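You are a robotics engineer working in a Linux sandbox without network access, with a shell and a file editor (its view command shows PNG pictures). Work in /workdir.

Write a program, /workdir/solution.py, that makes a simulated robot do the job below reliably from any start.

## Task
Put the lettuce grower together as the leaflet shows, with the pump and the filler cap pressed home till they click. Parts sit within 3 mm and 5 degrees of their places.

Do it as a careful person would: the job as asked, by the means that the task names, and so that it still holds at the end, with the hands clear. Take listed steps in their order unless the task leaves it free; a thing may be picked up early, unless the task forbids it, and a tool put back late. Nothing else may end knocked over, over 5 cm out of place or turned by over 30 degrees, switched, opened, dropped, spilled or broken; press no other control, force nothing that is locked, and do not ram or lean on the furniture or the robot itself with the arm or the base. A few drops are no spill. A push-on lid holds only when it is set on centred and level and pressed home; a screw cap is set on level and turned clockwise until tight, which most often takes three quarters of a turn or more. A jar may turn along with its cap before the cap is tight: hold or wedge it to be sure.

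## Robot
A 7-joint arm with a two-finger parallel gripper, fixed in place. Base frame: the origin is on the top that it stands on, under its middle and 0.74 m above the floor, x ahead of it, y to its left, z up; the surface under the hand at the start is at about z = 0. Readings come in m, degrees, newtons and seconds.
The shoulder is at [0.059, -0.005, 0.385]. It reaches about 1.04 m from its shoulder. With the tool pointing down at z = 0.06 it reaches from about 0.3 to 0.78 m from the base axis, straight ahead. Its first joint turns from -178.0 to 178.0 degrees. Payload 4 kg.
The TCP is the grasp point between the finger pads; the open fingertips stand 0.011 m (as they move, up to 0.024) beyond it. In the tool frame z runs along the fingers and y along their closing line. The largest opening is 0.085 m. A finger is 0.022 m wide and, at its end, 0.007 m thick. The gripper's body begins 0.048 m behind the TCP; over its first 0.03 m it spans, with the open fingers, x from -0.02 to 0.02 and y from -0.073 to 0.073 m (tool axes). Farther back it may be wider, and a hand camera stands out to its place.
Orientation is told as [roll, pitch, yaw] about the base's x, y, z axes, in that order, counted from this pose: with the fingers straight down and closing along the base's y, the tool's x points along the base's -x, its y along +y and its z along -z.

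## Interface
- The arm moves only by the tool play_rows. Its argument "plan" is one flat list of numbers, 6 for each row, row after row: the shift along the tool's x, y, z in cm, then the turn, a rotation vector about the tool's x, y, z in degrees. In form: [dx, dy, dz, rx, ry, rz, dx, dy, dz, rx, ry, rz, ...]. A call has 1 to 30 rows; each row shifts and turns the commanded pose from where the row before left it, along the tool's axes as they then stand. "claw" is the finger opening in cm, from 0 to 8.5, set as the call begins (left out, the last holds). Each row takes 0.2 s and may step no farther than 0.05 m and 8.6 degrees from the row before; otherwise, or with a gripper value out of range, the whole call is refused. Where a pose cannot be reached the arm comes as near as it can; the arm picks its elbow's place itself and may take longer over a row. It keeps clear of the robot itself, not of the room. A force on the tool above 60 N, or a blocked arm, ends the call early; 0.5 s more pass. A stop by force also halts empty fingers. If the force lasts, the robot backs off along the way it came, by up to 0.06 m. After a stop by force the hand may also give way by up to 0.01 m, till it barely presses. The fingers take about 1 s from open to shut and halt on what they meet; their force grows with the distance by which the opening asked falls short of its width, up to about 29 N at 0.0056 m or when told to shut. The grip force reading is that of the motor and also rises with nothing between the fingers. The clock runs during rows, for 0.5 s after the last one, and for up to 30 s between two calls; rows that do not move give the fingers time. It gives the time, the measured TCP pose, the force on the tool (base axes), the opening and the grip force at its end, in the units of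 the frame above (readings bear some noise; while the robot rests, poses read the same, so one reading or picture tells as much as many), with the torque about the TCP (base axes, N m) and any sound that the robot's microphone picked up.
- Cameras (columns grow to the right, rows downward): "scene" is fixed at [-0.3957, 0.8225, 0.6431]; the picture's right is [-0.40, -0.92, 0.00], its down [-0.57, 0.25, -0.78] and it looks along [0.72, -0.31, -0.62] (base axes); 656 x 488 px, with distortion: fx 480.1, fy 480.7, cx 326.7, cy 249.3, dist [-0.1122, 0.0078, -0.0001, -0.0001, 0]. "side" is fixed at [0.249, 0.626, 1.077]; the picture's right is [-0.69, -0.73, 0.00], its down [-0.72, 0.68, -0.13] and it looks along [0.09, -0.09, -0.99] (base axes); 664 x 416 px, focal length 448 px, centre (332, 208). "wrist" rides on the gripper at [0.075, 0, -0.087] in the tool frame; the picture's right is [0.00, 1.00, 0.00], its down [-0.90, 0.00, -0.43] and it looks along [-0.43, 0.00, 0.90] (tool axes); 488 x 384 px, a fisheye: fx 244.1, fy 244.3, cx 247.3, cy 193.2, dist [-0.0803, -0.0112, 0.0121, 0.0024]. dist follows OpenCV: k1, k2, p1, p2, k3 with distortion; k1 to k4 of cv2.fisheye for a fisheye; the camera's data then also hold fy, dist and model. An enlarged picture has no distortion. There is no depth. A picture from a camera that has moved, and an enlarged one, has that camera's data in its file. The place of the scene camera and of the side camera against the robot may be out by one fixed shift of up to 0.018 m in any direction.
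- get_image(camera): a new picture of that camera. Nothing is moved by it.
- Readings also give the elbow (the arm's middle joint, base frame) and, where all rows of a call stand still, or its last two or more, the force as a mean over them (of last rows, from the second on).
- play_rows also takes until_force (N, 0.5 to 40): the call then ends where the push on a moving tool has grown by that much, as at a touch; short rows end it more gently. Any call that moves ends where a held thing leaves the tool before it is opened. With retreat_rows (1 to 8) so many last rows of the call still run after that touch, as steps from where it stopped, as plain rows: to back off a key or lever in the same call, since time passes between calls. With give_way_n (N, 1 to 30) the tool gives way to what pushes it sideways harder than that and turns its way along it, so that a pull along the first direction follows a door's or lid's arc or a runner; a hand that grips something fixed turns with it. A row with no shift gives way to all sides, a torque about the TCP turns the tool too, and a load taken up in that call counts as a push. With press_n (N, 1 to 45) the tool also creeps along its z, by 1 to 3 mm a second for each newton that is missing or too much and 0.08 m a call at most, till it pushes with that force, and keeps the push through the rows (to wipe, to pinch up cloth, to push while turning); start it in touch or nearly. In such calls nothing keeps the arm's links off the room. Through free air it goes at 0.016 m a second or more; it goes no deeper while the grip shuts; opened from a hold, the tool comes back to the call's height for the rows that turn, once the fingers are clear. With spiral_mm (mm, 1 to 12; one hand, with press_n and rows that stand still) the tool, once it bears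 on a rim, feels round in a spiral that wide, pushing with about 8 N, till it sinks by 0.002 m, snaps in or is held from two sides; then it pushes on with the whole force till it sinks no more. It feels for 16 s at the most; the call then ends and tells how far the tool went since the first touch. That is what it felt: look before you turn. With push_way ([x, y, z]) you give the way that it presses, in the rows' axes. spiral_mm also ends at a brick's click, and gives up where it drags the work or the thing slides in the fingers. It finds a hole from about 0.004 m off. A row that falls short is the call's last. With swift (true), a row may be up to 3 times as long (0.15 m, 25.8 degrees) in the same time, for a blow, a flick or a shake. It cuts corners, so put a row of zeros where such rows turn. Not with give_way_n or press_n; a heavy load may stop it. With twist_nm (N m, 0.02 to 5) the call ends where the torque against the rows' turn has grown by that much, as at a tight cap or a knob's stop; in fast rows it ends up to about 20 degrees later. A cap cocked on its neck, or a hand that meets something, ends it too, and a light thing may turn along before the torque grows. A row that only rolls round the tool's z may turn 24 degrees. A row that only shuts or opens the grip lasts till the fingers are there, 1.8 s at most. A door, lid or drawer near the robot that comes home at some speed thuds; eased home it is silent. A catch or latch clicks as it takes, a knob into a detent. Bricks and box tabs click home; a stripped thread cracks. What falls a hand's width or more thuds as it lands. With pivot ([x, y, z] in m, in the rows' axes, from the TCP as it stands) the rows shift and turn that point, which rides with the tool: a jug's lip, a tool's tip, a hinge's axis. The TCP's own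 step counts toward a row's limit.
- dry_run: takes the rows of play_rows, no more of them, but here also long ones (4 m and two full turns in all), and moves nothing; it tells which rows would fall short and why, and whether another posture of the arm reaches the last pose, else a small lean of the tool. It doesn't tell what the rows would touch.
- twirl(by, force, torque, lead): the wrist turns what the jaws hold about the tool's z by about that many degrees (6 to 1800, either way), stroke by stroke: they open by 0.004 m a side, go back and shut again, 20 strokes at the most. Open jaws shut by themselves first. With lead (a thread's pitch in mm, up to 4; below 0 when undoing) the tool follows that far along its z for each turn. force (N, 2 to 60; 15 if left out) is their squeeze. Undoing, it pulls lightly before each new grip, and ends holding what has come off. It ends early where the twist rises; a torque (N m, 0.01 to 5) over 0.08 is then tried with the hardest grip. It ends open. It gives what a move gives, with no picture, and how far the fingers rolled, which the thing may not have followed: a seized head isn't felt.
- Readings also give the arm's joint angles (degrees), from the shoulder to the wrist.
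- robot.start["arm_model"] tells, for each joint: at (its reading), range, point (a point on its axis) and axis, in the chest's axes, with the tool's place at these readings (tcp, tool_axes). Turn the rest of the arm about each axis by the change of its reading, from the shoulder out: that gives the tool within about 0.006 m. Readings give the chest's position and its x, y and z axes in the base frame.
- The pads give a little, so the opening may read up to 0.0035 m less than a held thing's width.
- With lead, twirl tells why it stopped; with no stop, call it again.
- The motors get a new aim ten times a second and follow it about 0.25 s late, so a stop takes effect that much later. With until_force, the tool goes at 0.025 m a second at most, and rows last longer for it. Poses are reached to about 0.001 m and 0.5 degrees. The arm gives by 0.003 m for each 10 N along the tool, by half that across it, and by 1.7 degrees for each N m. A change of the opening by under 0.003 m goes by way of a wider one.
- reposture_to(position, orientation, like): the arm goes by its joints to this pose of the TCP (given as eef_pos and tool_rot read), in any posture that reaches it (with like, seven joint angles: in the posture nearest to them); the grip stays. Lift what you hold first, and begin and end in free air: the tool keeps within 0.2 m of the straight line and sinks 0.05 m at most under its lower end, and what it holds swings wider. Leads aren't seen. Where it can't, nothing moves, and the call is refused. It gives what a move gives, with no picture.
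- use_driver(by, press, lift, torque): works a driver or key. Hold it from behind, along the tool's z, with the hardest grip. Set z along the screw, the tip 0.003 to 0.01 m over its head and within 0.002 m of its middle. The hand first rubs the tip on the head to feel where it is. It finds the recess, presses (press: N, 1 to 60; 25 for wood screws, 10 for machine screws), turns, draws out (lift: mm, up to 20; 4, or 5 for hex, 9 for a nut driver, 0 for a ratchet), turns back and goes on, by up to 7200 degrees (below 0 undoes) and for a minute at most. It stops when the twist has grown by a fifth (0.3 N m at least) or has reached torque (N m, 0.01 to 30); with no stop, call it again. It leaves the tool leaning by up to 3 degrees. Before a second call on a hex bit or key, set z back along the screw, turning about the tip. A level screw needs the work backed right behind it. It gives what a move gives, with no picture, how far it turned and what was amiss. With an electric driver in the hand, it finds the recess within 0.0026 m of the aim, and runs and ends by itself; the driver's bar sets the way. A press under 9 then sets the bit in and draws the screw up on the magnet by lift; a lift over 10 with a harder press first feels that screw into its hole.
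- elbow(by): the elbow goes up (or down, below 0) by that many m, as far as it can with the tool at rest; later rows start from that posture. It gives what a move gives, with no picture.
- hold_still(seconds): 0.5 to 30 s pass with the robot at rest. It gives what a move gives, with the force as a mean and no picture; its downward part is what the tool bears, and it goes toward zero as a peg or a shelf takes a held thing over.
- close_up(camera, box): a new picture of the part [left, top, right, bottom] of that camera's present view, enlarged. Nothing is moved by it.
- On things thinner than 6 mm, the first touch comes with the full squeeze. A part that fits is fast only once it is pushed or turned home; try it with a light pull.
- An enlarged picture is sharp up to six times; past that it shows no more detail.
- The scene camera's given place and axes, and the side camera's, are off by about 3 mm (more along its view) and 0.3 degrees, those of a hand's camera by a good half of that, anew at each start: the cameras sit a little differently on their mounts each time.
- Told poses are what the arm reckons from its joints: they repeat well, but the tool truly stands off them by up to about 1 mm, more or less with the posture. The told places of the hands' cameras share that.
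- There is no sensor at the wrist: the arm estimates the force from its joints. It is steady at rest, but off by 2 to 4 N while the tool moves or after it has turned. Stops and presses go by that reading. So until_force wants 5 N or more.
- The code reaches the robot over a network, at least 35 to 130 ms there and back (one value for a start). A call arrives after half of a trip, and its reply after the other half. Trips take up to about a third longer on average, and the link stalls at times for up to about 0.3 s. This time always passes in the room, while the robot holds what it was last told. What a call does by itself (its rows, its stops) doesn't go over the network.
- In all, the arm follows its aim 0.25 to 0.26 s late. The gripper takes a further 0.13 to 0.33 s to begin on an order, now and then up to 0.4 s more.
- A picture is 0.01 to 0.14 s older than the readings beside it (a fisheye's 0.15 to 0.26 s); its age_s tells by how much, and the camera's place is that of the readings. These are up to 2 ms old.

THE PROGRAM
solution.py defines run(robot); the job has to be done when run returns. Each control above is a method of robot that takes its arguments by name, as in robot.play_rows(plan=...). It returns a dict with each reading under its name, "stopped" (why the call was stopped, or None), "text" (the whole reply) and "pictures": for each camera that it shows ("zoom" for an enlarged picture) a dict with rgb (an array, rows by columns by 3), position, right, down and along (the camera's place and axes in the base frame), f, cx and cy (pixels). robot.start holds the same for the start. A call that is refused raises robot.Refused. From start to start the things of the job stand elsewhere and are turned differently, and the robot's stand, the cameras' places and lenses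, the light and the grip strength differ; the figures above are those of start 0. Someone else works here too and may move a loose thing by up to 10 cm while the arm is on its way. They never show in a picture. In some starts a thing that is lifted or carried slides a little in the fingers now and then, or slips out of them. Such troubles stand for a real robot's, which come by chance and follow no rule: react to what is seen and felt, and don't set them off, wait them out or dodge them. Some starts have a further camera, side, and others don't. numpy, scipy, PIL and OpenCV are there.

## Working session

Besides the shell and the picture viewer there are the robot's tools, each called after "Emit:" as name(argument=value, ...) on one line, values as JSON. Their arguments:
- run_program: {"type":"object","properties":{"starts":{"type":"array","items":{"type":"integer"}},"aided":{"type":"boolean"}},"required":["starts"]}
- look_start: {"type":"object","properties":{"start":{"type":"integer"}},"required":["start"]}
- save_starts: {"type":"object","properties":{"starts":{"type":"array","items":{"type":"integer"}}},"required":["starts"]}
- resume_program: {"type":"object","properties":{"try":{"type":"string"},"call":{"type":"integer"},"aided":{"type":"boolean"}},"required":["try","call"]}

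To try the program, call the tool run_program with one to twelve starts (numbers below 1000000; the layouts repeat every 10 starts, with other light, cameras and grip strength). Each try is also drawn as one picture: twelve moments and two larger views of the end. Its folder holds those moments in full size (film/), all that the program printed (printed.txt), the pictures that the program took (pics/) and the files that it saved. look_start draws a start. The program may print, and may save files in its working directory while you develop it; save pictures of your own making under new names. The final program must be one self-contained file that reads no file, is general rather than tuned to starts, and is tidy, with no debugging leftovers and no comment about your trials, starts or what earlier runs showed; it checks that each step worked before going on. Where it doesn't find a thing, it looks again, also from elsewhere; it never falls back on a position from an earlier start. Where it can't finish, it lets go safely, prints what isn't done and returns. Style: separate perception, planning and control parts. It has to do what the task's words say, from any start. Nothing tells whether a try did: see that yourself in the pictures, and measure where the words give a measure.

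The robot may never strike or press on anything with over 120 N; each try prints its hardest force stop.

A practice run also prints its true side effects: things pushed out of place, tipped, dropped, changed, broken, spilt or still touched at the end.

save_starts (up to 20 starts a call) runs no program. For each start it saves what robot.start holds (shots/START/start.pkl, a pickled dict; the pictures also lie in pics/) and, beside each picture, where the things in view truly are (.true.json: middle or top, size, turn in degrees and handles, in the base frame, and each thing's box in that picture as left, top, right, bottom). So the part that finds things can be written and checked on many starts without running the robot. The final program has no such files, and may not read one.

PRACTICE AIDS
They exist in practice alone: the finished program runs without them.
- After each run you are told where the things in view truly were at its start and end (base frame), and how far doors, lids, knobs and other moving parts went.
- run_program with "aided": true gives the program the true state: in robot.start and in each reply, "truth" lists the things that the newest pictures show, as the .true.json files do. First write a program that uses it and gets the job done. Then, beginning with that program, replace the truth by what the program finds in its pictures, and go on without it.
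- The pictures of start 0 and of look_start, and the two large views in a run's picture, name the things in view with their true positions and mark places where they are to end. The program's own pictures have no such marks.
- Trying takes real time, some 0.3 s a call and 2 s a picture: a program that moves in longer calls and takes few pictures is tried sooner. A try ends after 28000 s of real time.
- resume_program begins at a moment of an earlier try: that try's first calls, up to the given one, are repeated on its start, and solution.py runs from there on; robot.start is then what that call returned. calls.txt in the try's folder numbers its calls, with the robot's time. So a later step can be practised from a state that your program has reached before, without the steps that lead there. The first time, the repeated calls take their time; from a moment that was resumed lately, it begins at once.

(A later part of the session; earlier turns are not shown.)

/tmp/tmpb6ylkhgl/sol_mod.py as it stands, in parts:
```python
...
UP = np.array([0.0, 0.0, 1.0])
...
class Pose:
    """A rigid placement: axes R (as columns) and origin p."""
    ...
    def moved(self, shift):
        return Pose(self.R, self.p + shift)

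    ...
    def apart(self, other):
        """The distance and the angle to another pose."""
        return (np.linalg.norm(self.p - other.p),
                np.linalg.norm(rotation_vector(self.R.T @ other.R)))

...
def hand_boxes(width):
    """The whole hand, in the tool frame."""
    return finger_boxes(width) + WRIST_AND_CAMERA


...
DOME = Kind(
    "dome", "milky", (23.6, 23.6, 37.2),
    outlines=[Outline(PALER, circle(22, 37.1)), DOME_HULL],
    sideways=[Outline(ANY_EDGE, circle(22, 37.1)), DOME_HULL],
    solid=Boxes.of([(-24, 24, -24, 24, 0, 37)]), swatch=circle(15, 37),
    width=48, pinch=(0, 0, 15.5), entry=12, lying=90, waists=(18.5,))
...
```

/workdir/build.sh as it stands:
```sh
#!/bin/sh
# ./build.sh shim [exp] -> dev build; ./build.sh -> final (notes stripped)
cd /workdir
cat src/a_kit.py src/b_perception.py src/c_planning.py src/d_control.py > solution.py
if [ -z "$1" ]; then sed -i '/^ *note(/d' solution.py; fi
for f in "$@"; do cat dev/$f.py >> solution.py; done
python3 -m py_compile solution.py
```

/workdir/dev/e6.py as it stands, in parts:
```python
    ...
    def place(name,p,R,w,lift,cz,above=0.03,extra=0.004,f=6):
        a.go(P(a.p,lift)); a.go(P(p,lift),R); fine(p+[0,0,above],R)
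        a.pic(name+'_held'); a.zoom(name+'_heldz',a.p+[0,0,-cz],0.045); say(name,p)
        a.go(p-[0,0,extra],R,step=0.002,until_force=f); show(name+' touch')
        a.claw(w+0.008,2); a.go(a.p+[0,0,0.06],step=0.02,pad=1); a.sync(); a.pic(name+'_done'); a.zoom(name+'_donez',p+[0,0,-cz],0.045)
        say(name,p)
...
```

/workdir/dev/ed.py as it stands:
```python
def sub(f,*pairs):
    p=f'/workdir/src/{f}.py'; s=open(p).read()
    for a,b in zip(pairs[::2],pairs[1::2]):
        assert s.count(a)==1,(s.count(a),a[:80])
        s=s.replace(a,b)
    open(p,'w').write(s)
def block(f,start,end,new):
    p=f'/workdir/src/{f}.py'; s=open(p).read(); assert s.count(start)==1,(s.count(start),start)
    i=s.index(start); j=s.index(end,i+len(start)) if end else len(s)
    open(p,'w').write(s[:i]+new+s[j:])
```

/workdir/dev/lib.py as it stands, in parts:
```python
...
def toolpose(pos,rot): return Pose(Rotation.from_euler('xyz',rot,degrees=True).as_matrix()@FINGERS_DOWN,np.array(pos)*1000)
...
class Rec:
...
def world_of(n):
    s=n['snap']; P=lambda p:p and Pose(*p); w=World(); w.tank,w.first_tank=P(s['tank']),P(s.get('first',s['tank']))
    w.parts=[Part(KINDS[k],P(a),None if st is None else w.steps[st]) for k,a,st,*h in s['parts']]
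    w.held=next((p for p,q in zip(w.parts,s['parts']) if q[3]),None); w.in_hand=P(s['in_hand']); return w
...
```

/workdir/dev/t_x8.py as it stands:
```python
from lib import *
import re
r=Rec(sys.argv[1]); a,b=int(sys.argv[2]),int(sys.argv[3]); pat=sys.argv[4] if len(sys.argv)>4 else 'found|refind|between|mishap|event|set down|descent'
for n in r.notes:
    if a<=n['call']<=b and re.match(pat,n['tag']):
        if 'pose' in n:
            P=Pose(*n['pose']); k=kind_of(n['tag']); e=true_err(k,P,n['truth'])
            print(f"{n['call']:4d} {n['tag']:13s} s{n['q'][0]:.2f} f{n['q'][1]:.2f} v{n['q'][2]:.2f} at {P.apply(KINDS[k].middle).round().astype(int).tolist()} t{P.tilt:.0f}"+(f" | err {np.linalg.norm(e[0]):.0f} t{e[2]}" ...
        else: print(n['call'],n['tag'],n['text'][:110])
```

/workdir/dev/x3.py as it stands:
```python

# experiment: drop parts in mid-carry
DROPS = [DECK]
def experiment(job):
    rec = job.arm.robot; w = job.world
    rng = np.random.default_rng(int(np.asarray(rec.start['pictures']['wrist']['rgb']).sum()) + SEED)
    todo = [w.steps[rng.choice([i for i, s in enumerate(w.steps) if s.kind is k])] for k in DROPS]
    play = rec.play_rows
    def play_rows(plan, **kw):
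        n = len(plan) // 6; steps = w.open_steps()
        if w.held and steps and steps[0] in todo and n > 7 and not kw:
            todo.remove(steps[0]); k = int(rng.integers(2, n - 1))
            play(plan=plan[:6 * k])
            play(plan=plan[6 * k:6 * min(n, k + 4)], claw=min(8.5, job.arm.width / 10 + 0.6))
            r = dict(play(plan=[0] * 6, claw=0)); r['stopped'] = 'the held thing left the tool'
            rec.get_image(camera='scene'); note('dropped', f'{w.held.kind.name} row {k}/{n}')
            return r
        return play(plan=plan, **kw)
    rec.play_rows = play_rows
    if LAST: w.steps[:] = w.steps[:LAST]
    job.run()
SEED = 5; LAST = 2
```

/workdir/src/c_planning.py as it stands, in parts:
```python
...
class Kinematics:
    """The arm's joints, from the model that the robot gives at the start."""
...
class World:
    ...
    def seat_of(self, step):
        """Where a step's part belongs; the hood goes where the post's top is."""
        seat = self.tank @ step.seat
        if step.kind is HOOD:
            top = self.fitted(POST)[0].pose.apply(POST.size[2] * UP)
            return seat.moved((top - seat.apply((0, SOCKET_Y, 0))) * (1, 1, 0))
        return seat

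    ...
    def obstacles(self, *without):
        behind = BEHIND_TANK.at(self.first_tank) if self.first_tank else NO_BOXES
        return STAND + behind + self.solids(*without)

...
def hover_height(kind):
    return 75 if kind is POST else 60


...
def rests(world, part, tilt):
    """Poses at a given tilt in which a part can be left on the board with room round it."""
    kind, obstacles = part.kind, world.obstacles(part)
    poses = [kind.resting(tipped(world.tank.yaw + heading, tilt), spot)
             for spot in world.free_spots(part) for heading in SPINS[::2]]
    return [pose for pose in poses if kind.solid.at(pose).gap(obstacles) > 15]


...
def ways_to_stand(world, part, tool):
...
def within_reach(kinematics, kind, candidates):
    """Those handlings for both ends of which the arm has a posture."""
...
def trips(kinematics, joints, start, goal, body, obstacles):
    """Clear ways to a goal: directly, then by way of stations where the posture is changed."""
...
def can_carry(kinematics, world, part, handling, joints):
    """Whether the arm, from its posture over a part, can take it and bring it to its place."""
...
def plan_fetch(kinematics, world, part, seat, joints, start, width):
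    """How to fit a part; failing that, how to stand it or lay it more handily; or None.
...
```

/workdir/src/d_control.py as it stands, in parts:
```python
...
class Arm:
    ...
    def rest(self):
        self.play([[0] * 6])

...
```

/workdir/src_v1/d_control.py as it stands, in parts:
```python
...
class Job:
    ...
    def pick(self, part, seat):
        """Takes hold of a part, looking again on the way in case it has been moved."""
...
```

Emit:
run_program(starts=[12,7,22,15], aided=true)

```text
start 12: the program ran to its end; ended at 392 s after 192 calls; force stops 0; side effects: none; picture: runs/070_start12/film.png
truly, at the start (base frame, m): grow deck middle [0.088, 0.448, 0.027], turned -90.0 degrees; net basket middle [0.522, 0.353, 0.04], turned -180.0 degrees; seed pod middle [0.517, 0.443, 0.043], turned -180.0 degrees; clear dome middle [0.402, 0.553, 0.031], turned -180.0 degrees; net basket middle [0.602, 0.353, 0.04], turned -180.0 degrees; seed pod middle [0.597, 0.443, 0.043], turned -180.0 degrees; clear dome middle [0.487, 0.553, 0.031], turned -180.0 degrees; net basket middle [0.682, 0.353, 0.04], turned -180.0 degrees; seed pod middle [0.677, 0.443, 0.043], turned -180.0 degrees; clear dome middle [0.572, 0.553, 0.031], turned -180.0 degrees; lamp post middle [0.687, 0.553, 0.122], turned -180.0 degrees; lamp hood middle [-0.062, 0.453, 0.024], turned -90.0 degrees; water pump middle [0.217, 0.548, 0.036], turned -180.0 degrees; filler cap middle [0.297, 0.548, 0.02], turned -180.0 degrees; grower leaflet middle [0.386, 0.108, 0.133], turned 167.0 degrees; grower tank middle [0.322, 0.395, 0.051], turned -180.0 degrees
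truly, at the end (base frame, m): grow deck middle [0.322, 0.409, 0.097], turned -180.0 degrees; net basket middle [0.522, 0.353, 0.04], turned -180.0 degrees; seed pod middle [0.517, 0.443, 0.043], turned -180.0 degrees; clear dome middle [0.402, 0.553, 0.031], turned -180.0 degrees; net basket middle [0.602, 0.353, 0.04], turned -180.0 degrees; seed pod middle [0.597, 0.443, 0.043], turned -180.0 degrees; clear dome middle [0.487, 0.553, 0.031], turned -180.0 degrees; net basket middle [0.682, 0.353, 0.04], turned -180.0 degrees; seed pod middle [0.113, 0.567, 0.025], turned 10.0 degrees; clear dome middle [0.074, 0.558, 0.031], turned 174.0 degrees; lamp post middle [0.687, 0.553, 0.122], turned -180.0 degrees; lamp hood middle [-0.062, 0.453, 0.024], turned -90.0 degrees; water pump middle [0.224, 0.408, 0.044], turned -147.0 degrees; filler cap middle [0.297, 0.548, 0.02], turned -180.0 degrees; grower board middle [0.312, 0.453, 0.019], turned -180.0 degrees; grower tank middle [0.322, 0.395, 0.051], turned -180.0 degrees
dome 94 84 calls ['tilt 180', 'HELD true tilt 0']
Traceback (most recent call last):
  File "solution.py", line 2560, in run
    globals().get('experiment', Job.run)(job)
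    ~~~~~~~~~~~~~~~~~~~~~~~~~~~~~~~~~~~~^^^^^
  File "solution.py", line 2592, in experiment
    pilot.take(trip); arm.set_fingers(arm.width + 20); arm.rest(); arm.set_fingers(0)
    ~~~~~~~~~~^^^^^^
  File "solution.py", line 1870, in take
    self.follow([*legs, [goal.moved(depth * UP)]], **options)
    ~~~~~~~~~~~^^^^^^^^^^^^^^^^^^^^^^^^^^^^^^^^^^^^^^^^^^^^^^
  File "solution.py", line 1822, in follow
    self.check_hold()
    ~~~~~~~~~~~~~~~^^
  File "solution.py", line 1818, in check_hold
    raise Mishap(f"the {self.world.held.kind.name} has left the fingers")
<run_path>.Mishap: the pod has left the fingers

start 7: the program ran to its end; ended at 1249 s after 581 calls; force stops 0; side effects: none; picture: runs/070_start7/film.png
truly, at the start (base frame, m): grow deck middle [0.138, 0.298, 0.027], turned -90.0 degrees; net basket middle [0.572, 0.203, 0.04], turned -180.0 degrees; seed pod middle [0.567, 0.293, 0.043], turned -180.0 degrees; clear dome middle [0.452, 0.403, 0.031], turned -180.0 degrees; net basket middle [0.652, 0.203, 0.04], turned -180.0 degrees; seed pod middle [0.647, 0.293, 0.043], turned -180.0 degrees; clear dome middle [0.537, 0.403, 0.031], turned -180.0 degrees; net basket middle [0.732, 0.203, 0.04], turned -180.0 degrees; seed pod middle [0.727, 0.293, 0.043], turned -180.0 degrees; clear dome middle [0.622, 0.403, 0.031], turned -180.0 degrees; lamp post middle [0.737, 0.403, 0.122], turned -180.0 degrees; lamp hood middle [-0.011, 0.303, 0.024], turned -90.0 degrees; water pump middle [0.267, 0.398, 0.036], turned -180.0 degrees; filler cap middle [0.347, 0.398, 0.02], turned -180.0 degrees; grower tank middle [0.372, 0.245, 0.051], turned -180.0 degrees; grower board middle [0.362, 0.303, 0.019], turned -180.0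 degrees
truly, at the end (base frame, m): grow deck middle [0.372, 0.258, 0.097], turned -180.0 degrees; net basket middle [0.428, 0.408, 0.04], turned 67.0 degrees; seed pod middle [0.567, 0.293, 0.043], turned 180.0 degrees; clear dome middle [0.235, 0.411, 0.031], turned 93.0 degrees; net basket middle [0.652, 0.203, 0.04], turned 180.0 degrees; seed pod middle [0.647, 0.293, 0.043], turned 180.0 degrees; clear dome middle [0.537, 0.403, 0.031], turned 180.0 degrees; net basket middle [0.732, 0.203, 0.04], turned 180.0 degrees; seed pod middle [0.086, 0.408, 0.043], turned -75.0 degrees; clear dome middle [0.163, 0.332, 0.031], turned 161.0 degrees; lamp post middle [0.737, 0.403, 0.122], turned 180.0 degrees; lamp hood middle [-0.011, 0.303, 0.024], turned -90.0 degrees; water pump middle [0.274, 0.258, 0.044], turned -180.0 degrees; filler cap middle [0.347, 0.398, 0.02], turned 180.0 degrees; grower tank middle [0.372, 0.245, 0.051], turned -180.0 degrees; grower board middle [0.362, 0.303, 0.019], turned 180.0 degrees
dome 96 134 calls ['tilt 180', 'HELD true tilt 4']
pod 247 32 calls ['tilt 0', 'HELD true tilt 0']
basket 293 31 calls ['tilt 0', 'HELD true tilt 0']
544 dome 345 234 calls ['tilt 180', 'the dome cannot be taken the right way up', 'tilt 0', 'HELD true tilt 0']

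start 22: the program ran to its end; ended at 933 s after 434 calls; force stops 0; side effects: none; picture: runs/070_start22/film.png
truly, at the start (base frame, m): grow deck middle [0.088, 0.448, 0.027], turned -90.0 degrees; net basket middle [0.522, 0.353, 0.04], turned -180.0 degrees; seed pod middle [0.517, 0.443, 0.043], turned -180.0 degrees; clear dome middle [0.402, 0.553, 0.031], turned -180.0 degrees; net basket middle [0.602, 0.353, 0.04], turned -180.0 degrees; seed pod middle [0.597, 0.443, 0.043], turned -180.0 degrees; clear dome middle [0.487, 0.553, 0.031], turned -180.0 degrees; net basket middle [0.682, 0.353, 0.04], turned -180.0 degrees; seed pod middle [0.677, 0.443, 0.043], turned -180.0 degrees; clear dome middle [0.572, 0.553, 0.031], turned -180.0 degrees; lamp post middle [0.687, 0.553, 0.122], turned -180.0 degrees; lamp hood middle [-0.061, 0.453, 0.024], turned -90.0 degrees; water pump middle [0.217, 0.548, 0.036], turned -180.0 degrees; filler cap middle [0.297, 0.548, 0.02], turned -180.0 degrees
truly, at the end (base frame, m): grow deck middle [0.322, 0.408, 0.097], turned 180.0 degrees; net basket middle [-0.003, 0.557, 0.04], turned 121.0 degrees; seed pod middle [0.187, 0.558, 0.043], turned 85.0 degrees; clear dome middle [0.073, 0.486, 0.031], turned 33.0 degrees; net basket middle [0.602, 0.353, 0.04], turned 180.0 degrees; seed pod middle [0.597, 0.443, 0.043], turned 180.0 degrees; clear dome middle [0.415, 0.559, 0.031], turned -129.0 degrees; net basket middle [0.682, 0.353, 0.04], turned 180.0 degrees; seed pod middle [0.677, 0.443, 0.043], turned 180.0 degrees; clear dome middle [0.572, 0.553, 0.031], turned 180.0 degrees; lamp post middle [0.687, 0.553, 0.122], turned 180.0 degrees; lamp hood middle [-0.061,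 0.453, 0.024], turned -90.0 degrees; water pump middle [0.224, 0.408, 0.044], turned -179.0 degrees; filler cap middle [0.297, 0.548, 0.02], turned 180.0 degrees; grower tank middle [0.322, 0.395, 0.051], turned -180.0 degrees; grower board middle [0.312, 0.453, 0.019], turned 180.0 degrees
dome 93 82 calls ['tilt 180', 'HELD true tilt 0']
pod 193 58 calls ['tilt 84', 'HELD true tilt 1']
basket 266 31 calls ['tilt 0', 'HELD true tilt 0']
dome 315 117 calls ['tilt 90', 'HELD true tilt 0']

start 15: the program ran to its end; ended at 1022 s after 510 calls; force stops 0; side effects: none; picture: runs/070_start15/film.png
truly, at the start (base frame, m): grow deck middle [0.138, 0.298, 0.027], turned -90.0 degrees; net basket middle [0.572, 0.203, 0.04], turned -180.0 degrees; seed pod middle [0.567, 0.293, 0.043], turned -180.0 degrees; clear dome middle [0.452, 0.403, 0.031], turned -180.0 degrees; net basket middle [0.652, 0.203, 0.04], turned -180.0 degrees; seed pod middle [0.647, 0.293, 0.043], turned -180.0 degrees; clear dome middle [0.537, 0.403, 0.031], turned -180.0 degrees; net basket middle [0.732, 0.203, 0.04], turned -180.0 degrees; seed pod middle [0.727, 0.293, 0.043], turned -180.0 degrees; clear dome middle [0.622, 0.403, 0.031], turned -180.0 degrees; lamp post middle [0.737, 0.403, 0.122], turned -180.0 degrees; lamp hood middle [-0.012, 0.303, 0.024], turned -90.0 degrees; water pump middle [0.267, 0.398, 0.036], turned -180.0 degrees; filler cap middle [0.347, 0.398, 0.02], turned -180.0 degrees; grower board middle [0.362, 0.303, 0.019], turned -180.0 degrees; grower tank middle [0.372, 0.245, 0.051], turned -180.0 degrees
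truly, at the end (base frame, m): grow deck middle [0.372, 0.258, 0.097], turned -180.0 degrees; net basket middle [0.161, 0.295, 0.04], turned -180.0 degrees; seed pod middle [0.121, 0.409, 0.043], turned -84.0 degrees; clear dome middle [0.452, 0.403, 0.031], turned -180.0 degrees; net basket middle [0.047, 0.408, 0.04], turned 167.0 degrees; seed pod middle [0.618, 0.218, 0.043], turned -180.0 degrees; clear dome middle [0.617, 0.332, 0.031], turned -33.0 degrees; net basket middle [0.732, 0.203, 0.04], turned -180.0 degrees; seed pod middle [0.727, 0.293, 0.043], turned -180.0 degrees; clear dome middle [0.237, 0.407, 0.031], turned -167.0 degrees; lamp post middle [0.737, 0.403, 0.122], turned -180.0 degrees; lamp hood middle [-0.012, 0.303, 0.024], turned -90.0 degrees; water pump middle [0.274, 0.258, 0.044], turned -180.0 degrees; filler cap middle [0.347, 0.398, 0.02], turned -180.0 degrees; grower tank middle [0.372, 0.245, 0.051], turned -180.0 degrees; grower board middle [0.362, 0.303, 0.019], turned -180.0 degrees
dome 86 88 calls ['tilt 180', 'HELD true tilt 0']
pod 189 70 calls ['tilt 84', 'HELD true tilt 1']
basket 274 62 calls ['tilt 75', 'HELD true tilt 0']
dome 352 156 calls ['tilt 180', 'HELD true tilt 0']
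```

```bash
cd /workdir/dev; python3 calls.py 070_start12 16 52 2>&1 | cut -c1-200 | grep -v get_image; python3 show.py 070_start12 'pump|mishap|event' | head -20; grep -n "^def ways_to_fit" -B62 -A50 ../src/c_planning.py
```

```text
17 play 20  [328.  396.3 215.3] [0.0, -0.1, -73.1] F [-2.9, -1.1, 1.8] w85.3   
19 play 12  [335.5 408.7 215.4] [0.2, -0.1, 6.9] F [-0.7, 0.2, 1.5] w85.3   
21 play 10 {'claw': 6.4} [218.8 548.9 114.8] [0.1, 0.2, 0.1] F [0.2, -0.9, 1.5] w64.5   
23 play 3  [217.7 548.1 113.8] [-0.1, -0.3, 0.0] F [0.7, -1.4, 1.8] w64.5   
24 play 3  [217.6 548.  113.5] [-0.1, -0.2, 0.0] F [1.6, -0.9, 2.1] w64.5   
25 play 3  [217.1 548.3 114.2] [0.2, 0.4, 0.0] F [1.4, -0.2, 0.6] w64.5   
26 play 13 {'until_force': 9} [217.1 549.   63.3] [0.0, 0.4, 0.1] F [-2.6, 0.1, 2.3] w64.5   stopped in row 13: the force on the tool chan
27 play 1  [217.4 548.9  63.4] [0.1, 0.4, 0.0] F [-3.3, 0.5, 1.7] w64.5   
28 play 4  [217.8 549.2 114. ] [0.2, 0.4, 0.0] F [-0.4, -0.1, 0.6] w64.5   
29 play 7 {'claw': 6.4} [217.1 547.3 113.8] [0.3, -0.1, 0.1] F [-1.0, -0.4, 1.1] w64.5   
31 play 20 {'claw': 6.4} [204.2 521.5 113.7] [0.3, 0.0, -60.1] F [-5.2, -0.4, 0.7] w64.5   
33 play 3  [204.  521.9 114.1] [-0.2, 0.1, -60.1] F [-4.0, -0.6, 1.3] w64.5   
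34 play 14 {'until_force': 9} [203.8 521.4  54.1] [0.2, -0.1, -60.1] F [0.6, 0.1, 0.6] w64.5   
35 play 1  [203.9 521.7  54.5] [0.2, -0.1, -60.1] F [0.8, 0.3, 0.4] w64.5   
37 play 1 {'claw': 0.0} [203.9 521.7  54.6] [0.2, -0.1, -60.1] F [1.2, -0.2, 0.1] w39.7   
38 play 13  [224.2 408.8 143. ] [0.0, -0.2, -29.9] F [2.1, -0.3, -0.6] w39.7   
39 play 12 {'until_force': 12} [224.1 408.1  89.2] [0.0, -0.2, -29.9] F [-1.2, 0.1, -1.5] w39.7   
40 play 1  [224.3 408.2  89.4] [0.0, -0.2, -29.9] F [-0.8, -0.6, -1.4] w39.7   
42 close_up
43 play 3  [224.5 408.4  83.8] [0.0, -0.2, -29.9] F [-0.2, -1.4, -0.2] w39.7   
44 play 3  [224.9 407.6  83.6] [-0.4, 0.1, -29.9] F [-2.0, -0.5, 0.6] w39.7   
45 play 3  [223.5 408.1  83.4] [0.3, 0.2, -29.9] F [-0.3, 1.2, -0.4] w39.7   
46 play 15 {'until_force': 13} [223.6 408.1  62.6] [0.2, 0.0, -29.9] F [0.7, -0.8, 0.7] w39.7  snap stopped in row 15: the force on the tool chan
47 play 1 {'claw': 4.77} [223.6 408.   62.5] [0.2, 0.0, -29.9] F [0.4, -0.3, 0.8] w47.7   
48 play 4  [223.4 408.1 122.6] [0.2, 0.0, -29.9] F [-1.2, -1.2, -1.7] w47.7   
50 play 12  [322.5 409.1 214.2] [-0.1, -0.1, -2.8] F [0.7, -0.8, -1.0] w47.7   
  13 survey pump       s0.91 f0.89 v1.00 err [ 2.  -0.3  0. ] y0.0 tilt 0.0/0
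  21 survey pump       s0.96 f0.97 v1.00 err [ 1.4  0.9 -0. ] y0.0 tilt 0.0/0
  23 refind pump       s0.99 f0.98 v1.00 err [ 0.5  0.2 -0. ] y0.0 tilt 0.0/0
  31 refind pump       s0.09 f0.04 v1.00 err [ 8.2 24.1 -0. ] y0.0 tilt 0.0/0
  31 moved pump        s0.96 f0.94 v1.00 err [0.7 0.7 0. ] y0.0 tilt 0.0/0
  33 refind pump       s0.97 f0.94 v1.00 err [0.8 0.8 0. ] y0.0 tilt 0.0/0
  37 between pump      s0.81 f0.79 v1.00 err [0.5 0.7 0. ] y0.0 tilt 0.0/0
  42 rough pump        s0.46 f0.27 v0.89 err [-6.7  4.7  8.5] y0.0 tilt 10.9/0 d [-10.8   6.7   9.1]
  43 firm pump         s0.75 f0.62 v0.82 err [ 0.4  0.9 -0.2] y0.0 tilt 0.2/0 d [0.3 0.6 0. ]
  43 held pump         s0.74 f0.58 v0.82 err [ 0.8  0.7 -0. ] y0.0 tilt 0.2/0 d [0.7 0.5 0.2]
  47 event: play_rows heard=snap stopped=stopped in row 15: the force on the tool changed by as much as was asked; the commanded pose now lies on the row's line, w=0.0397 at=[0.2236, 0.4081, 0.0626]
  50 verify pump       s0.67 f0.15 v1.00 err [ 0.4  0.6 -1.3] y0.0 tilt 0.9/0 d [-0.2  0.3 -1.3]
 191 event: play_rows heard=thud stopped=stopped in row 13: the held thing left the tool; the commanded pose is now the measured one w=0.0 at=[0.1867, 0.5596, 0.1401]
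calls 191 time 391.9
361-def room_for(kind, pose, grip, spare, obstacles):
362-    """The least clearance of the hand as it comes down to a part and shuts; below 0 if it has none."""
363-    tool, floor = pose @ grip.pose, kind.lowest(pose)
364-    if abs(tool.R[2, 1]) > (0.3 if kind.lying else 0.8) or tool.tilt < 117:
365-        return -np.inf
366-    if (finger_boxes(grip.width).at(tool).lowest() < floor + 1
367-            or WRIST_AND_CAMERA.at(tool).lowest() < floor + 12):
368-        return -np.inf
369-    opening = min(MAX_OPENING, grip.width + spare)
370-    hand = hand_boxes(opening)
371-    swept = Boxes.of([(-11, 11, side * grip.width / 2, side * opening / 2, -15, fingertip(grip.width))
372-                      for side in (-1, 1)])
373-    return min(swept.at(tool).gap(obstacles, 8),
374-               *(hand.at(tool.moved(rise * UP)).gap(obstacles, 8) for rise in (0, 30, 70)))
375-
376-
377-def pose_key(pose):
378-    return *(pose.p.round() + 0), *(pose.R.round(2) + 0).flat
379-
380-
381-def pairings(world, part, grips, goals, tool, fits=False):
382-    """Handlings by these grips to any of their goals that have room at both ends, the best first."""
383-    kind, obstacles = part.kind, world.obstacles(part) + BOARD.at(world.first_tank)
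384-    options, rooms = [], {}
385-    for grip in grips:
386-        pick = part.pose @ grip.pose
387-        pick_room = room_for(kind, part.pose, grip, grip.spare, obstacles)
388-        if -20 < pick_room <= -1:
389-            grip = replace(grip, cost=grip.cost + 8, spare=10)
390-            pick_room = room_for(kind, part.pose, grip, grip.spare, obstacles)
391-        for goal in goals(grip.pose) if pick_room > -1 else ():
392-            place = goal @ grip.pose
393-            key = pose_key(place)
394-            if key not in rooms:
395-                rooms[key] = room_for(kind, goal, grip, RELEASE, obstacles)
396-            if rooms[key] > -1:
397-                cost = (grip.cost + (8 - pick_room) ** 2 / 3 - rooms[key]
398-                        + 0.08 * abs(wrap(place.yaw - pick.yaw))
399-                        + 0.03 * abs(wrap(pick.yaw - tool.yaw))
400-                        + (0.06 * abs(wrap(place.yaw - world.tank.yaw - 180)) if fits
401-                           else 0.1 * (180 - min(pick.tilt, place.tilt))))
402-                options.append((cost, Handling(grip, pick, place, fits)))
403-    return [handling for _, handling in sorted(options, key=lambda option: option[0])]
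404-
405-
406-def rests(world, part, tilt):
407-    """Poses at a given tilt in which a part can be left on the board with room round it."""
408-    kind, obstacles = part.kind, world.obstacles(part)
409-    poses = [kind.resting(tipped(world.tank.yaw + heading, tilt), spot)
410-             for spot in world.free_spots(part) for heading in SPINS[::2]]
411-    return [pose for pose in poses if kind.solid.at(pose).gap(obstacles) > 15]
412-
413-
414-def parking_places(world, tool, width):
415-    """Poses on the board at which the hand can leave what it holds, the least turn first."""
416-    part, grip = world.held, Grip(world.in_hand.inverse(), width)
417-    obstacles = world.obstacles() + BOARD.at(world.first_tank)
418-    return sorted((pose for pose in rests(world, part, 0)
419-                   if room_for(part.kind, pose, grip, RELEASE, obstacles) > -1),
420-                  key=lambda pose: tool.apart(pose @ grip.pose)[1])
421-
422-
423:def ways_to_fit(world, part, seat, tool):
424-    kind = part.kind
425-    grips = (top_grips(part) if kind.stands(part.pose)
426-             else side_grips(part, kind.leans) if kind is POST else ())
427-    return pairings(world, part, grips, lambda grip: seatings(kind, seat, grip), tool, fits=True)
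428-
429-
430-def ways_to_stand(world, part, tool):
431-    kind = part.kind
432-    if kind is POST:
433-        return []
434-    poses = rests(world, part, 0)
435-    if kind.period:
436-        return pairings(world, part, [*top_grips(part), *moving_grips(part)], lambda grip: poses, tool)
437-    return pairings(world, part, top_grips(part) if kind.stands(part.pose) else side_grips(part),
438-                    lambda grip: [spun(pose, grip, [0])[0] for pose in poses], tool)
439-
440-
441-def ways_to_lay(world, part, tool):
442-    kind = part.kind
443-    if kind.stands(part.pose) or not kind.lying:
444-        return []
445-    poses = rests(world, part, kind.lying)
446-    if not kind.has_heading(part.pose):
447-        return pairings(world, part, side_grips(part),
448-                        lambda grip: [goal for pose in poses for goal in spun(pose, grip, (0, 180))],
449-                        tool)
450-    spin = Pose.level(0, 0, 0, bearing(part.pose.R[2] * (-1, 1, 1)))
451-    poses = [pose @ spin for pose in poses]
452-    return pairings(world, part, lifting_grips(part), lambda grip: poses, tool)
453-
454-
455-def within_reach(kinematics, kind, candidates):
456-    """Those handlings for both ends of which the arm has a posture."""
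457-    verdicts = {}
458-
459-    def reachable(pose, top):
460-        key = pose_key(pose)
461-        if key not in verdicts:
462-            postures = (kinematics.posture(pose.at_height(top), swivel) for swivel in SWIVELS)
463-            verdicts[key] = any(joints is not None and kinematics.solve(joints, pose) is not None
464-                                for joints in postures)
465-        return verdicts[key]
466-
467-    for handling in candidates:
468-        ends = handling.pick, handling.place
469-        hang = max(end.p[2] - kind.lowest(end @ handling.grip.pose.inverse()) for end in ends)
470-        top = max(150 + hang, handling.place.p[2] + aiming_height(kind) + 8)
471-        if all(reachable(end, top) for end in ends):
472-            yield handling
473-
```

```bash
cd /workdir/dev; python3 t_x8.py 070_start7 345 560 'found|mishap|event|descent' | cut -c1-120; echo; python3 t_x8.py 070_start15 352 510 'found|mishap|event|descent' | cut -c1-120;  echo; python3 t_x8.py 070_start7 96 230 'found|mishap|event|descent' | cut -c1-120
```

```text
 360 found dome    s0.86 f0.80 v0.90 at [543, 209, 30] t180 | err 1 t180
 383 found dome    s0.67 f0.51 v1.00 at [162, 409, 36] t90 | err 1 t90
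 406 found dome    s0.69 f0.59 v1.00 at [161, 410, 36] t90 | err 1 t90
 429 found dome    s0.67 f0.54 v1.00 at [161, 409, 36] t90 | err 1 t90
 452 found dome    s0.73 f0.55 v1.00 at [162, 409, 36] t90 | err 2 t90
 475 found dome    s0.75 f0.62 v1.00 at [161, 410, 36] t90 | err 1 t90
 498 found dome    s0.66 f0.47 v1.00 at [162, 409, 36] t90 | err 2 t90
 521 found dome    s0.72 f0.51 v1.00 at [161, 408, 36] t90 | err 2 t90
 544 found dome    s0.63 f0.60 v1.00 at [121, 294, 31] t0 | err 1 t0
544 mishap the dome cannot be taken the right way up
 556 found dome    s0.68 f0.66 v1.00 at [121, 294, 31] t0 | err 1 t0

 367 found dome    s0.80 f0.71 v0.90 at [545, 280, 31] t180 | err 2 t180
409 descent None
 432 found dome    s0.84 f0.53 v1.00 at [522, 397, 36] t90 | err 2 t90
 454 found dome    s0.73 f0.47 v1.00 at [616, 333, 36] t90 | err 1 t90
466 descent None
 488 found dome    s0.88 f0.83 v1.00 at [616, 332, 31] t0 | err 1 t0

 109 found dome    s0.72 f0.65 v1.00 at [280, 421, 30] t180 | err 1 t180
122 descent None
 147 found dome    s0.70 f0.59 v1.00 at [425, 407, 36] t90 | err 2 t90
 170 found dome    s0.66 f0.44 v1.00 at [237, 407, 36] t90 | err 1 t90
 190 found dome    s0.74 f0.58 v1.00 at [237, 411, 36] t90 | err 1 t90
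 210 found dome    s0.70 f0.59 v1.00 at [237, 409, 23] t5 | err 7 t0
```

```bash
cd /workdir/dev; cat > t_cycle.py <<'E'
from lib import *
r=Rec(sys.argv[1]); a,b=int(sys.argv[2]),int(sys.argv[3])
for n in r.notes:
    if a<=n['call']<=b:
        s=n['snap']
        if n['tag']=='set down':
            P=Pose(*s['aim'])@Pose(*s['in_hand']); A=Pose(*s['aim']); print(n['call'],'laid  axis',P.R[:,2].round(2).tolist(),'tool yaw %.0f tilt %.0f'%(A.yaw,A.tilt))
        elif n['tag'] in('found dome','refind dome','between dome'):
            P=Pose(*n['pose']); A=Pose(*s['aim']); print(n['call'],n['tag'][:5],'axis',P.R[:,2].round(2).tolist(),'s%.2f'%n['q'][0],'tool yaw %.0f tilt %.0f'%(A.yaw,A.tilt))
E
python3 t_cycle.py 070_start7 360 545; grep -n "^def side_grips" -A40 ../src/c_planning.py
```

```text
360 found axis [0.0, 0.0, -1.0] s0.86 tool yaw -157 tilt 180
365 refin axis [0.0, 0.0, -1.0] s1.00 tool yaw -15 tilt 140
371 betwe axis [0.0, 0.0, -1.0] s0.83 tool yaw -15 tilt 140
377 laid  axis [0.01, -1.0, 0.0] tool yaw -90 tilt 130
383 found axis [-0.01, 1.0, 0.0] s0.67 tool yaw -104 tilt 180
387 refin axis [-0.0, -1.0, -0.0] s0.68 tool yaw -87 tilt 140
393 betwe axis [0.01, -1.0, -0.0] s0.59 tool yaw -90 tilt 140
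399 laid  axis [0.01, -1.0, 0.0] tool yaw -89 tilt 140
406 found axis [-0.01, 1.0, 0.0] s0.69 tool yaw -104 tilt 180
410 refin axis [0.01, -1.0, -0.0] s0.77 tool yaw -87 tilt 140
416 betwe axis [0.02, -1.0, -0.0] s0.57 tool yaw -89 tilt 140
422 laid  axis [-0.0, -1.0, 0.0] tool yaw -90 tilt 140
429 found axis [-0.01, 1.0, 0.0] s0.67 tool yaw -104 tilt 180
433 refin axis [0.01, -1.0, -0.0] s0.71 tool yaw -88 tilt 140
439 betwe axis [0.02, -1.0, -0.0] s0.59 tool yaw -89 tilt 140
445 laid  axis [0.01, -1.0, 0.01] tool yaw -89 tilt 140
452 found axis [-0.03, 1.0, 0.0] s0.73 tool yaw -104 tilt 180
456 refin axis [0.0, -1.0, -0.0] s0.72 tool yaw -88 tilt 140
462 betwe axis [0.01, -1.0, -0.0] s0.58 tool yaw -90 tilt 140
468 laid  axis [0.01, -1.0, -0.0] tool yaw -90 tilt 140
475 found axis [-0.01, 1.0, 0.0] s0.75 tool yaw -104 tilt 180
479 refin axis [0.0, -1.0, -0.0] s0.69 tool yaw -88 tilt 140
485 betwe axis [0.0, -1.0, -0.0] s0.53 tool yaw -90 tilt 140
491 laid  axis [0.0, -1.0, 0.0] tool yaw -90 tilt 140
498 found axis [-0.01, 1.0, 0.0] s0.66 tool yaw -104 tilt 180
502 refin axis [0.01, -1.0, -0.0] s0.63 tool yaw -88 tilt 140
508 betwe axis [0.01, -1.0, -0.0] s0.61 tool yaw -89 tilt 140
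514 laid  axis [0.01, -1.0, 0.0] tool yaw -90 tilt 140
521 found axis [-0.01, 1.0, 0.0] s0.72 tool yaw -104 tilt 180
525 refin axis [0.02, -1.0, -0.0] s0.89 tool yaw 92 tilt 150
531 betwe axis [0.02, -1.0, -0.0] s0.74 tool yaw 91 tilt 150
537 laid  axis [0.0, 0.0, 1.0] tool yaw 60 tilt 120
544 found axis [0.0, 0.0, 1.0] s0.63 tool yaw -102 tilt 180
325:def side_grips(part, leans=range(-180, 180, 10)):
326-    """Grips across a round part or the post, however it stands or lies."""
327-    kind = part.kind
328-    for yaw in SPINS[::6] if kind.period else SPINS:
329-        width = np.ptp(kind.points @ hand_axes(yaw)[:, 1])
330-        for lean, waist, depth in itertools.product(leans, kind.waists,
331-                                                    (7, 2, -3) if kind.period else (7,)):
332-            axes = hand_axes(yaw, lean)
333-            pose = Pose(axes, waist * UP - (fingertip(width) - depth) * axes[:, 2])
334-            yield Grip(pose, width, cost=30 * abs(part.pose.R[2] @ axes[:, 1]) - depth / 2)
335-
336-
337-def lifting_grips(part):
338-    """More grips on a lying part, across it or from end to end, by which to lay it elsewhere."""
339-    kind, length = part.kind, np.ptp(part.kind.points[:, 2])
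340-    for grip in side_grips(part):
341-        for shift in (0, length / 2 - kind.waists[0], length / 4 - kind.waists[0]):
342-            if shift == 0 or kind is not POST:
343-                yield Grip(grip.pose.moved(shift * UP), grip.width, grip.cost + abs(shift) / 5)
344-    for spin, roll in itertools.product(SPINS, (-90, 90)) if length < MAX_OPENING - 10 else ():
345-        axes = rotation(spin * UP) @ rotation([roll, 0, 0])
346-        yield Grip(Pose(axes, length / 2 * UP - (fingertip(length) - 7) * axes[:, 2]), length, cost=6)
347-
348-
349-def spun(pose, grip, yaws):
350-    """A part's pose, spun about its own axis so that the grip has each of these yaws in it."""
351-    return [pose @ Pose.level(0, 0, 0, yaw - grip.yaw) for yaw in yaws]
352-
353-
354-def seatings(kind, seat, grip):
355-    """The poses of a part in its seat that look the same but lead to other poses of the tool."""
356-    if kind.period:
357-        return [seat @ Pose.level(0, 0, 0, turn) for turn in np.arange(0, 360, kind.period)]
358-    return spun(seat, grip, SPINS)
359-
360-
361-def room_for(kind, pose, grip, spare, obstacles):
362-    """The least clearance of the hand as it comes down to a part and shuts; below 0 if it has none."""
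363-    tool, floor = pose @ grip.pose, kind.lowest(pose)
364-    if abs(tool.R[2, 1]) > (0.3 if kind.lying else 0.8) or tool.tilt < 117:
365-        return -np.inf
```

```bash
cd /workdir/dev; python3 - <<'E'
from ed import *
sub('c_planning','''    poses = rests(world, part, kind.lying)
    if not kind.has_heading''','''    poses = [pose for pose in rests(world, part, kind.lying)
             if pose.apart(part.pose)[0] > 30 or pose.R[:, 2] @ part.pose.R[:, 2] < 0.7]
    if not kind.has_heading''')
E
cat > t_lay.py <<'E'
from lib import *
r=Rec('070_start7'); K=Kinematics(r.d['start'])
for call in (387,410,525):
    n=[n for n in r.notes if n['call']==call][0]; w=world_of(n)
    part=[p for p in w.parts if p.kind is DOME and p.pose.tilt>60][0]
    q=[c[2] for c in r.calls[:call-4] if 'eef_pos' in c[2]][-1]; T=toolpose(q['eef_pos'],q['tool_rot']); J=np.array(q['joint angles'])
    seat=w.seat_of([s for s in w.steps if s.kind is DOME][0])
    ways=list(within_reach(K,DOME,ways_to_stand(w,part,T)))
    print(call,part.pose.p,len(ways),'stand ways')
    for h in ways[:20]:
        hover=h.pick.moved(hover_height(DOME)*UP); tr=list(trips(K,J,T,hover,hand_boxes(max(56,h.grip.opening)),w.obstacles()))
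        print('   pick y%.0f t%.0f place y%.0f t%.0f'%(h.pick.yaw,h.pick.tilt,h.place.yaw,h.place.tilt),h.place.p.round(),len(tr),[can_carry(K,w,part,h,t.end_joints) for t in tr])
    t0=time.time(); h,_=plan_fetch(K,w,part,seat,J,T,56); print('  ->',h.rest.p,h.rest.R[:,2],time.time()-t0)
E
python3 t_lay.py | cut -c1-150
```

```text
387 [160.8 428.1  35.8] 0 stand ways
  -> [142.6 407.8  35.8] [1. 0. 0.] 7.157002210617065
410 [159.8 429.   35.8] 0 stand ways
  -> [142.6 407.8  35.8] [1. 0. 0.] 8.125907897949219
525 [160.5 427.2  35.8] 1 stand ways
   pick y92 t150 place y60 t120 [129. 304.  37.] 4 [True, False, False, False]
  -> [123.4 293.8  12. ] [ 0. -0.  1.] 1.4640824794769287
```

```bash
cd /workdir; sed -i 's/^DROPS = .*/DROPS = [PUMP, CAP, POD, DOME, HOOD]/; s/^SEED = .*/SEED = 11; LAST = 0/' dev/x3.py; ./build.sh shim x3
```

```text
(no output)
```

Emit:
run_program(starts=[10,13,29,17], aided=true)

```text
start 10: the program ran to its end; ended at 1350 s after 708 calls; force stops 0; side effects: none; picture: runs/071_start10/film.png
truly, at the start (base frame, m): grow deck middle [0.088, 0.448, 0.027], turned -90.0 degrees; net basket middle [0.522, 0.353, 0.04], turned -180.0 degrees; seed pod middle [0.517, 0.443, 0.043], turned -180.0 degrees; clear dome middle [0.402, 0.553, 0.031], turned -180.0 degrees; net basket middle [0.602, 0.353, 0.04], turned -180.0 degrees; seed pod middle [0.597, 0.443, 0.043], turned -180.0 degrees; clear dome middle [0.487, 0.553, 0.031], turned -180.0 degrees; net basket middle [0.682, 0.353, 0.04], turned -180.0 degrees; seed pod middle [0.677, 0.443, 0.043], turned -180.0 degrees; clear dome middle [0.572, 0.553, 0.031], turned -180.0 degrees; lamp post middle [0.687, 0.553, 0.122], turned -180.0 degrees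; lamp hood middle [-0.062, 0.453, 0.024], turned -90.0 degrees; water pump middle [0.217, 0.548, 0.036], turned -180.0 degrees; filler cap middle [0.297, 0.548, 0.02], turned -180.0 degrees; grower leaflet middle [0.371, 0.114, 0.133], turned -169.0 degrees; grower tank middle [0.322, 0.395, 0.051], turned -180.0 degrees
truly, at the end (base frame, m): grow deck middle [0.322, 0.409, 0.097], turned 180.0 degrees; net basket middle [0.281, 0.408, 0.082], turned 175.0 degrees; seed pod middle [0.282, 0.408, 0.089], turned -178.0 degrees; clear dome middle [0.282, 0.408, 0.116], turned 107.0 degrees; net basket middle [0.35, 0.408, 0.082], turned -180.0 degrees; seed pod middle [0.351, 0.409, 0.089], turned 180.0 degrees; clear dome middle [0.351, 0.408, 0.116], turned -180.0 degrees; net basket middle [0.419, 0.408, 0.082], turned 173.0 degrees; seed pod middle [0.418, 0.407, 0.089], turned 180.0 degrees; clear dome middle [0.42, 0.408, 0.116], turned -177.0 degrees; lamp post middle [0.321, 0.333, 0.142], turned -180.0 degrees; lamp hood middle [0.163, 0.6, 0.024], turned -160.0 degrees; water pump middle [0.224, 0.409, 0.045], turned 176.0 degrees; filler cap middle [0.217, 0.409, 0.102], turned -165.0 degrees; grower tank middle [0.322, 0.396, 0.051], turned 180.0 degrees; grower board middle [0.312, 0.453, 0.019], turned -180.0 degrees
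34 Setback with the pump: the pump has left the fingers
115 Setback with the filler cap: the filler cap has left the fingers
221 Setback with the pod: the pod has left the fingers
315 Setback with the dome: the dome has left the fingers
536 Setback with the hood: the hood has left the fingers
580 Setback with the hood: the hood is not where it was
602 Setback with the hood: the hood is not where it was
624 Setback with the hood: the hood is not where it was
649 Setback with the hood: the hood is not where it was
671 Setback with the hood: the hood is not where it was
704 Setback with the hood: the hood is not where it was
Not fitted: hood

start 13: the program ran to its end; ended at 823 s after 478 calls; force stops 0; side effects: none; picture: runs/071_start13/film.png
truly, at the start (base frame, m): grow deck middle [0.138, 0.298, 0.027], turned -90.0 degrees; net basket middle [0.572, 0.203, 0.04], turned -180.0 degrees; seed pod middle [0.567, 0.293, 0.043], turned -180.0 degrees; clear dome middle [0.452, 0.403, 0.031], turned -180.0 degrees; net basket middle [0.652, 0.203, 0.04], turned -180.0 degrees; seed pod middle [0.647, 0.293, 0.043], turned -180.0 degrees; clear dome middle [0.537, 0.403, 0.031], turned -180.0 degrees; net basket middle [0.732, 0.203, 0.04], turned -180.0 degrees; seed pod middle [0.727, 0.293, 0.043], turned -180.0 degrees; clear dome middle [0.622, 0.403, 0.031], turned -180.0 degrees; lamp post middle [0.737, 0.403, 0.122], turned -180.0 degrees; lamp hood middle [-0.012, 0.303, 0.024], turned -90.0 degrees; water pump middle [0.267, 0.398, 0.036], turned -180.0 degrees; filler cap middle [0.347, 0.398, 0.02], turned -180.0 degrees; grower leaflet middle [0.457, -0.038, 0.133], turned 163.0 degrees; grower tank middle [0.372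, 0.245, 0.051], turned -180.0 degrees
truly, at the end (base frame, m): grow deck middle [0.372, 0.257, 0.097], turned -180.0 degrees; net basket middle [0.33, 0.257, 0.082], turned -180.0 degrees; seed pod middle [0.33, 0.257, 0.089], turned 180.0 degrees; clear dome middle [0.33, 0.257, 0.116], turned -180.0 degrees; net basket middle [0.401, 0.258, 0.082], turned 180.0 degrees; seed pod middle [0.4, 0.259, 0.089], turned -180.0 degrees; clear dome middle [0.401, 0.258, 0.116], turned -120.0 degrees; net basket middle [0.471, 0.257, 0.082], turned -180.0 degrees; seed pod middle [0.47, 0.256, 0.089], turned 179.0 degrees; clear dome middle [0.471, 0.257, 0.116], turned -180.0 degrees; lamp post middle [0.373, 0.184, 0.142], turned -180.0 degrees; lamp hood middle [0.372, 0.229, 0.242], turned -180.0 degrees; water pump middle [0.274, 0.257, 0.044], turned -151.0 degrees; filler cap middle [0.267, 0.257, 0.102], turned 180.0 degrees; grower tank middle [0.372, 0.245, 0.051], turned -180.0 degrees; grower board middle [0.362, 0.303, 0.019], turned -180.0 degrees
33 Setback with the pump: the pump has left the fingers
114 Setback with the filler cap: the filler cap has left the fingers
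239 Setback with the pod: the pod has left the fingers
312 Setback with the dome: the dome has left the fingers
417 Setback with the hood: the hood has left the fingers
The grower is put together.

start 29: the program ran to its end; ended at 981 s after 540 calls; force stops 0; side effects: none; picture: runs/071_start29/film.png
truly, at the start (base frame, m): grow deck middle [0.088, 0.448, 0.027], turned -90.0 degrees; net basket middle [0.522, 0.353, 0.04], turned -180.0 degrees; seed pod middle [0.517, 0.443, 0.043], turned -180.0 degrees; clear dome middle [0.402, 0.553, 0.031], turned -180.0 degrees; net basket middle [0.602, 0.353, 0.04], turned -180.0 degrees; seed pod middle [0.597, 0.443, 0.043], turned -180.0 degrees; clear dome middle [0.487, 0.553, 0.031], turned -180.0 degrees; net basket middle [0.682, 0.353, 0.04], turned -180.0 degrees; seed pod middle [0.677, 0.443, 0.043], turned -180.0 degrees; clear dome middle [0.572, 0.553, 0.031], turned -180.0 degrees; lamp post middle [0.687, 0.553, 0.122], turned -180.0 degrees; lamp hood middle [-0.061, 0.453, 0.024], turned -90.0 degrees; water pump middle [0.217, 0.548, 0.036], turned -180.0 degrees; filler cap middle [0.297, 0.548, 0.02], turned -180.0 degrees; grower tank middle [0.322, 0.395, 0.051], turned -180.0 degrees; grower board middle [0.312, 0.453, 0.019], turned -180.0 degrees
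truly, at the end (base frame, m): grow deck middle [0.321, 0.408, 0.097], turned -180.0 degrees; net basket middle [0.279, 0.407, 0.082], turned 180.0 degrees; seed pod middle [0.278, 0.406, 0.089], turned -180.0 degrees; clear dome middle [0.28, 0.408, 0.116], turned -180.0 degrees; net basket middle [0.348, 0.407, 0.082], turned -171.0 degrees; seed pod middle [0.347, 0.408, 0.089], turned 163.0 degrees; clear dome middle [0.349, 0.407, 0.116], turned -180.0 degrees; net basket middle [0.419, 0.407, 0.082], turned -179.0 degrees; seed pod middle [0.418, 0.408, 0.089], turned -162.0 degrees; clear dome middle [0.419, 0.407, 0.116], turned -176.0 degrees; lamp post middle [0.322, 0.334, 0.142], turned -180.0 degrees; lamp hood middle [0.322, 0.379, 0.242], turned -180.0 degrees; water pump middle [0.224, 0.408, 0.044], turned 177.0 degrees; filler cap middle [0.216, 0.408, 0.102], turned 180.0 degrees; grower tank middle [0.322, 0.395, 0.051], turned -180.0 degrees; grower board middle [0.312, 0.453, 0.019], turned 180.0 degrees
35 Setback with the pump: the pump has left the fingers
120 Setback with the filler cap: the filler cap has left the fingers
248 Setback with the pod: the pod has left the fingers
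394 Setback with the dome: the dome has left the fingers
482 Setback with the hood: the hood has left the fingers
The grower is put together.

start 17: the program ran to its end; ended at 840 s after 400 calls; force stops 0; side effects: none; picture: runs/071_start17/film.png
truly, at the start (base frame, m): grow deck middle [0.138, 0.298, 0.027], turned -90.0 degrees; net basket middle [0.572, 0.203, 0.04], turned -180.0 degrees; seed pod middle [0.567, 0.293, 0.043], turned -180.0 degrees; clear dome middle [0.452, 0.403, 0.031], turned -180.0 degrees; net basket middle [0.652, 0.203, 0.04], turned -180.0 degrees; seed pod middle [0.647, 0.293, 0.043], turned -180.0 degrees; clear dome middle [0.537, 0.403, 0.031], turned -180.0 degrees; net basket middle [0.732, 0.203, 0.04], turned -180.0 degrees; seed pod middle [0.727, 0.293, 0.043], turned -180.0 degrees; clear dome middle [0.622, 0.403, 0.031], turned -180.0 degrees; lamp post middle [0.737, 0.403, 0.122], turned -180.0 degrees; lamp hood middle [-0.012, 0.303, 0.024], turned -90.0 degrees; water pump middle [0.267, 0.398, 0.036], turned -180.0 degrees; filler cap middle [0.347, 0.398, 0.02], turned -180.0 degrees; grower leaflet middle [0.455, -0.054, 0.133], turned 171.0 degrees; grower tank middle [0.372, 0.245, 0.051], turned -180.0 degrees
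truly, at the end (base frame, m): grow deck middle [0.372, 0.258, 0.097], turned -180.0 degrees; net basket middle [0.331, 0.258, 0.082], turned -180.0 degrees; seed pod middle [0.332, 0.258, 0.089], turned -180.0 degrees; clear dome middle [0.452, 0.403, 0.031], turned -180.0 degrees; net basket middle [0.401, 0.257, 0.082], turned -180.0 degrees; seed pod middle [0.647, 0.293, 0.043], turned -180.0 degrees; clear dome middle [0.537, 0.403, 0.031], turned -180.0 degrees; net basket middle [0.47, 0.257, 0.082], turned -180.0 degrees; seed pod middle [0.727, 0.293, 0.043], turned -180.0 degrees; clear dome middle [0.622, 0.403, 0.031], turned -180.0 degrees; lamp post middle [0.737, 0.403, 0.122], turned -180.0 degrees; lamp hood middle [-0.012, 0.303, 0.024], turned -90.0 degrees; water pump middle [0.274, 0.258, 0.044], turned -120.0 degrees; filler cap middle [0.267, 0.258, 0.102], turned -178.0 degrees; grower tank middle [0.372, 0.245, 0.051], turned -180.0 degrees; grower board middle [0.362, 0.303, 0.019], turned -180.0 degrees
32 Setback with the pump: the pump has left the fingers
112 Setback with the filler cap: the filler cap has left the fingers
200 Setback with the pod: the pod has left the fingers
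253 Setback with the pod: no grip on the pod is free and within reach
273 Setback with the pod: no grip on the pod is free and within reach
294 Setback with the pod: no grip on the pod is free and within reach
334 Setback with the pod: no grip on the pod is free and within reach
352 Setback with the pod: no grip on the pod is free and within reach
396 Setback with the pod: no grip on the pod is free and within reach
Not fitted: pod, pod, pod, dome, dome, dome, post, hood
```

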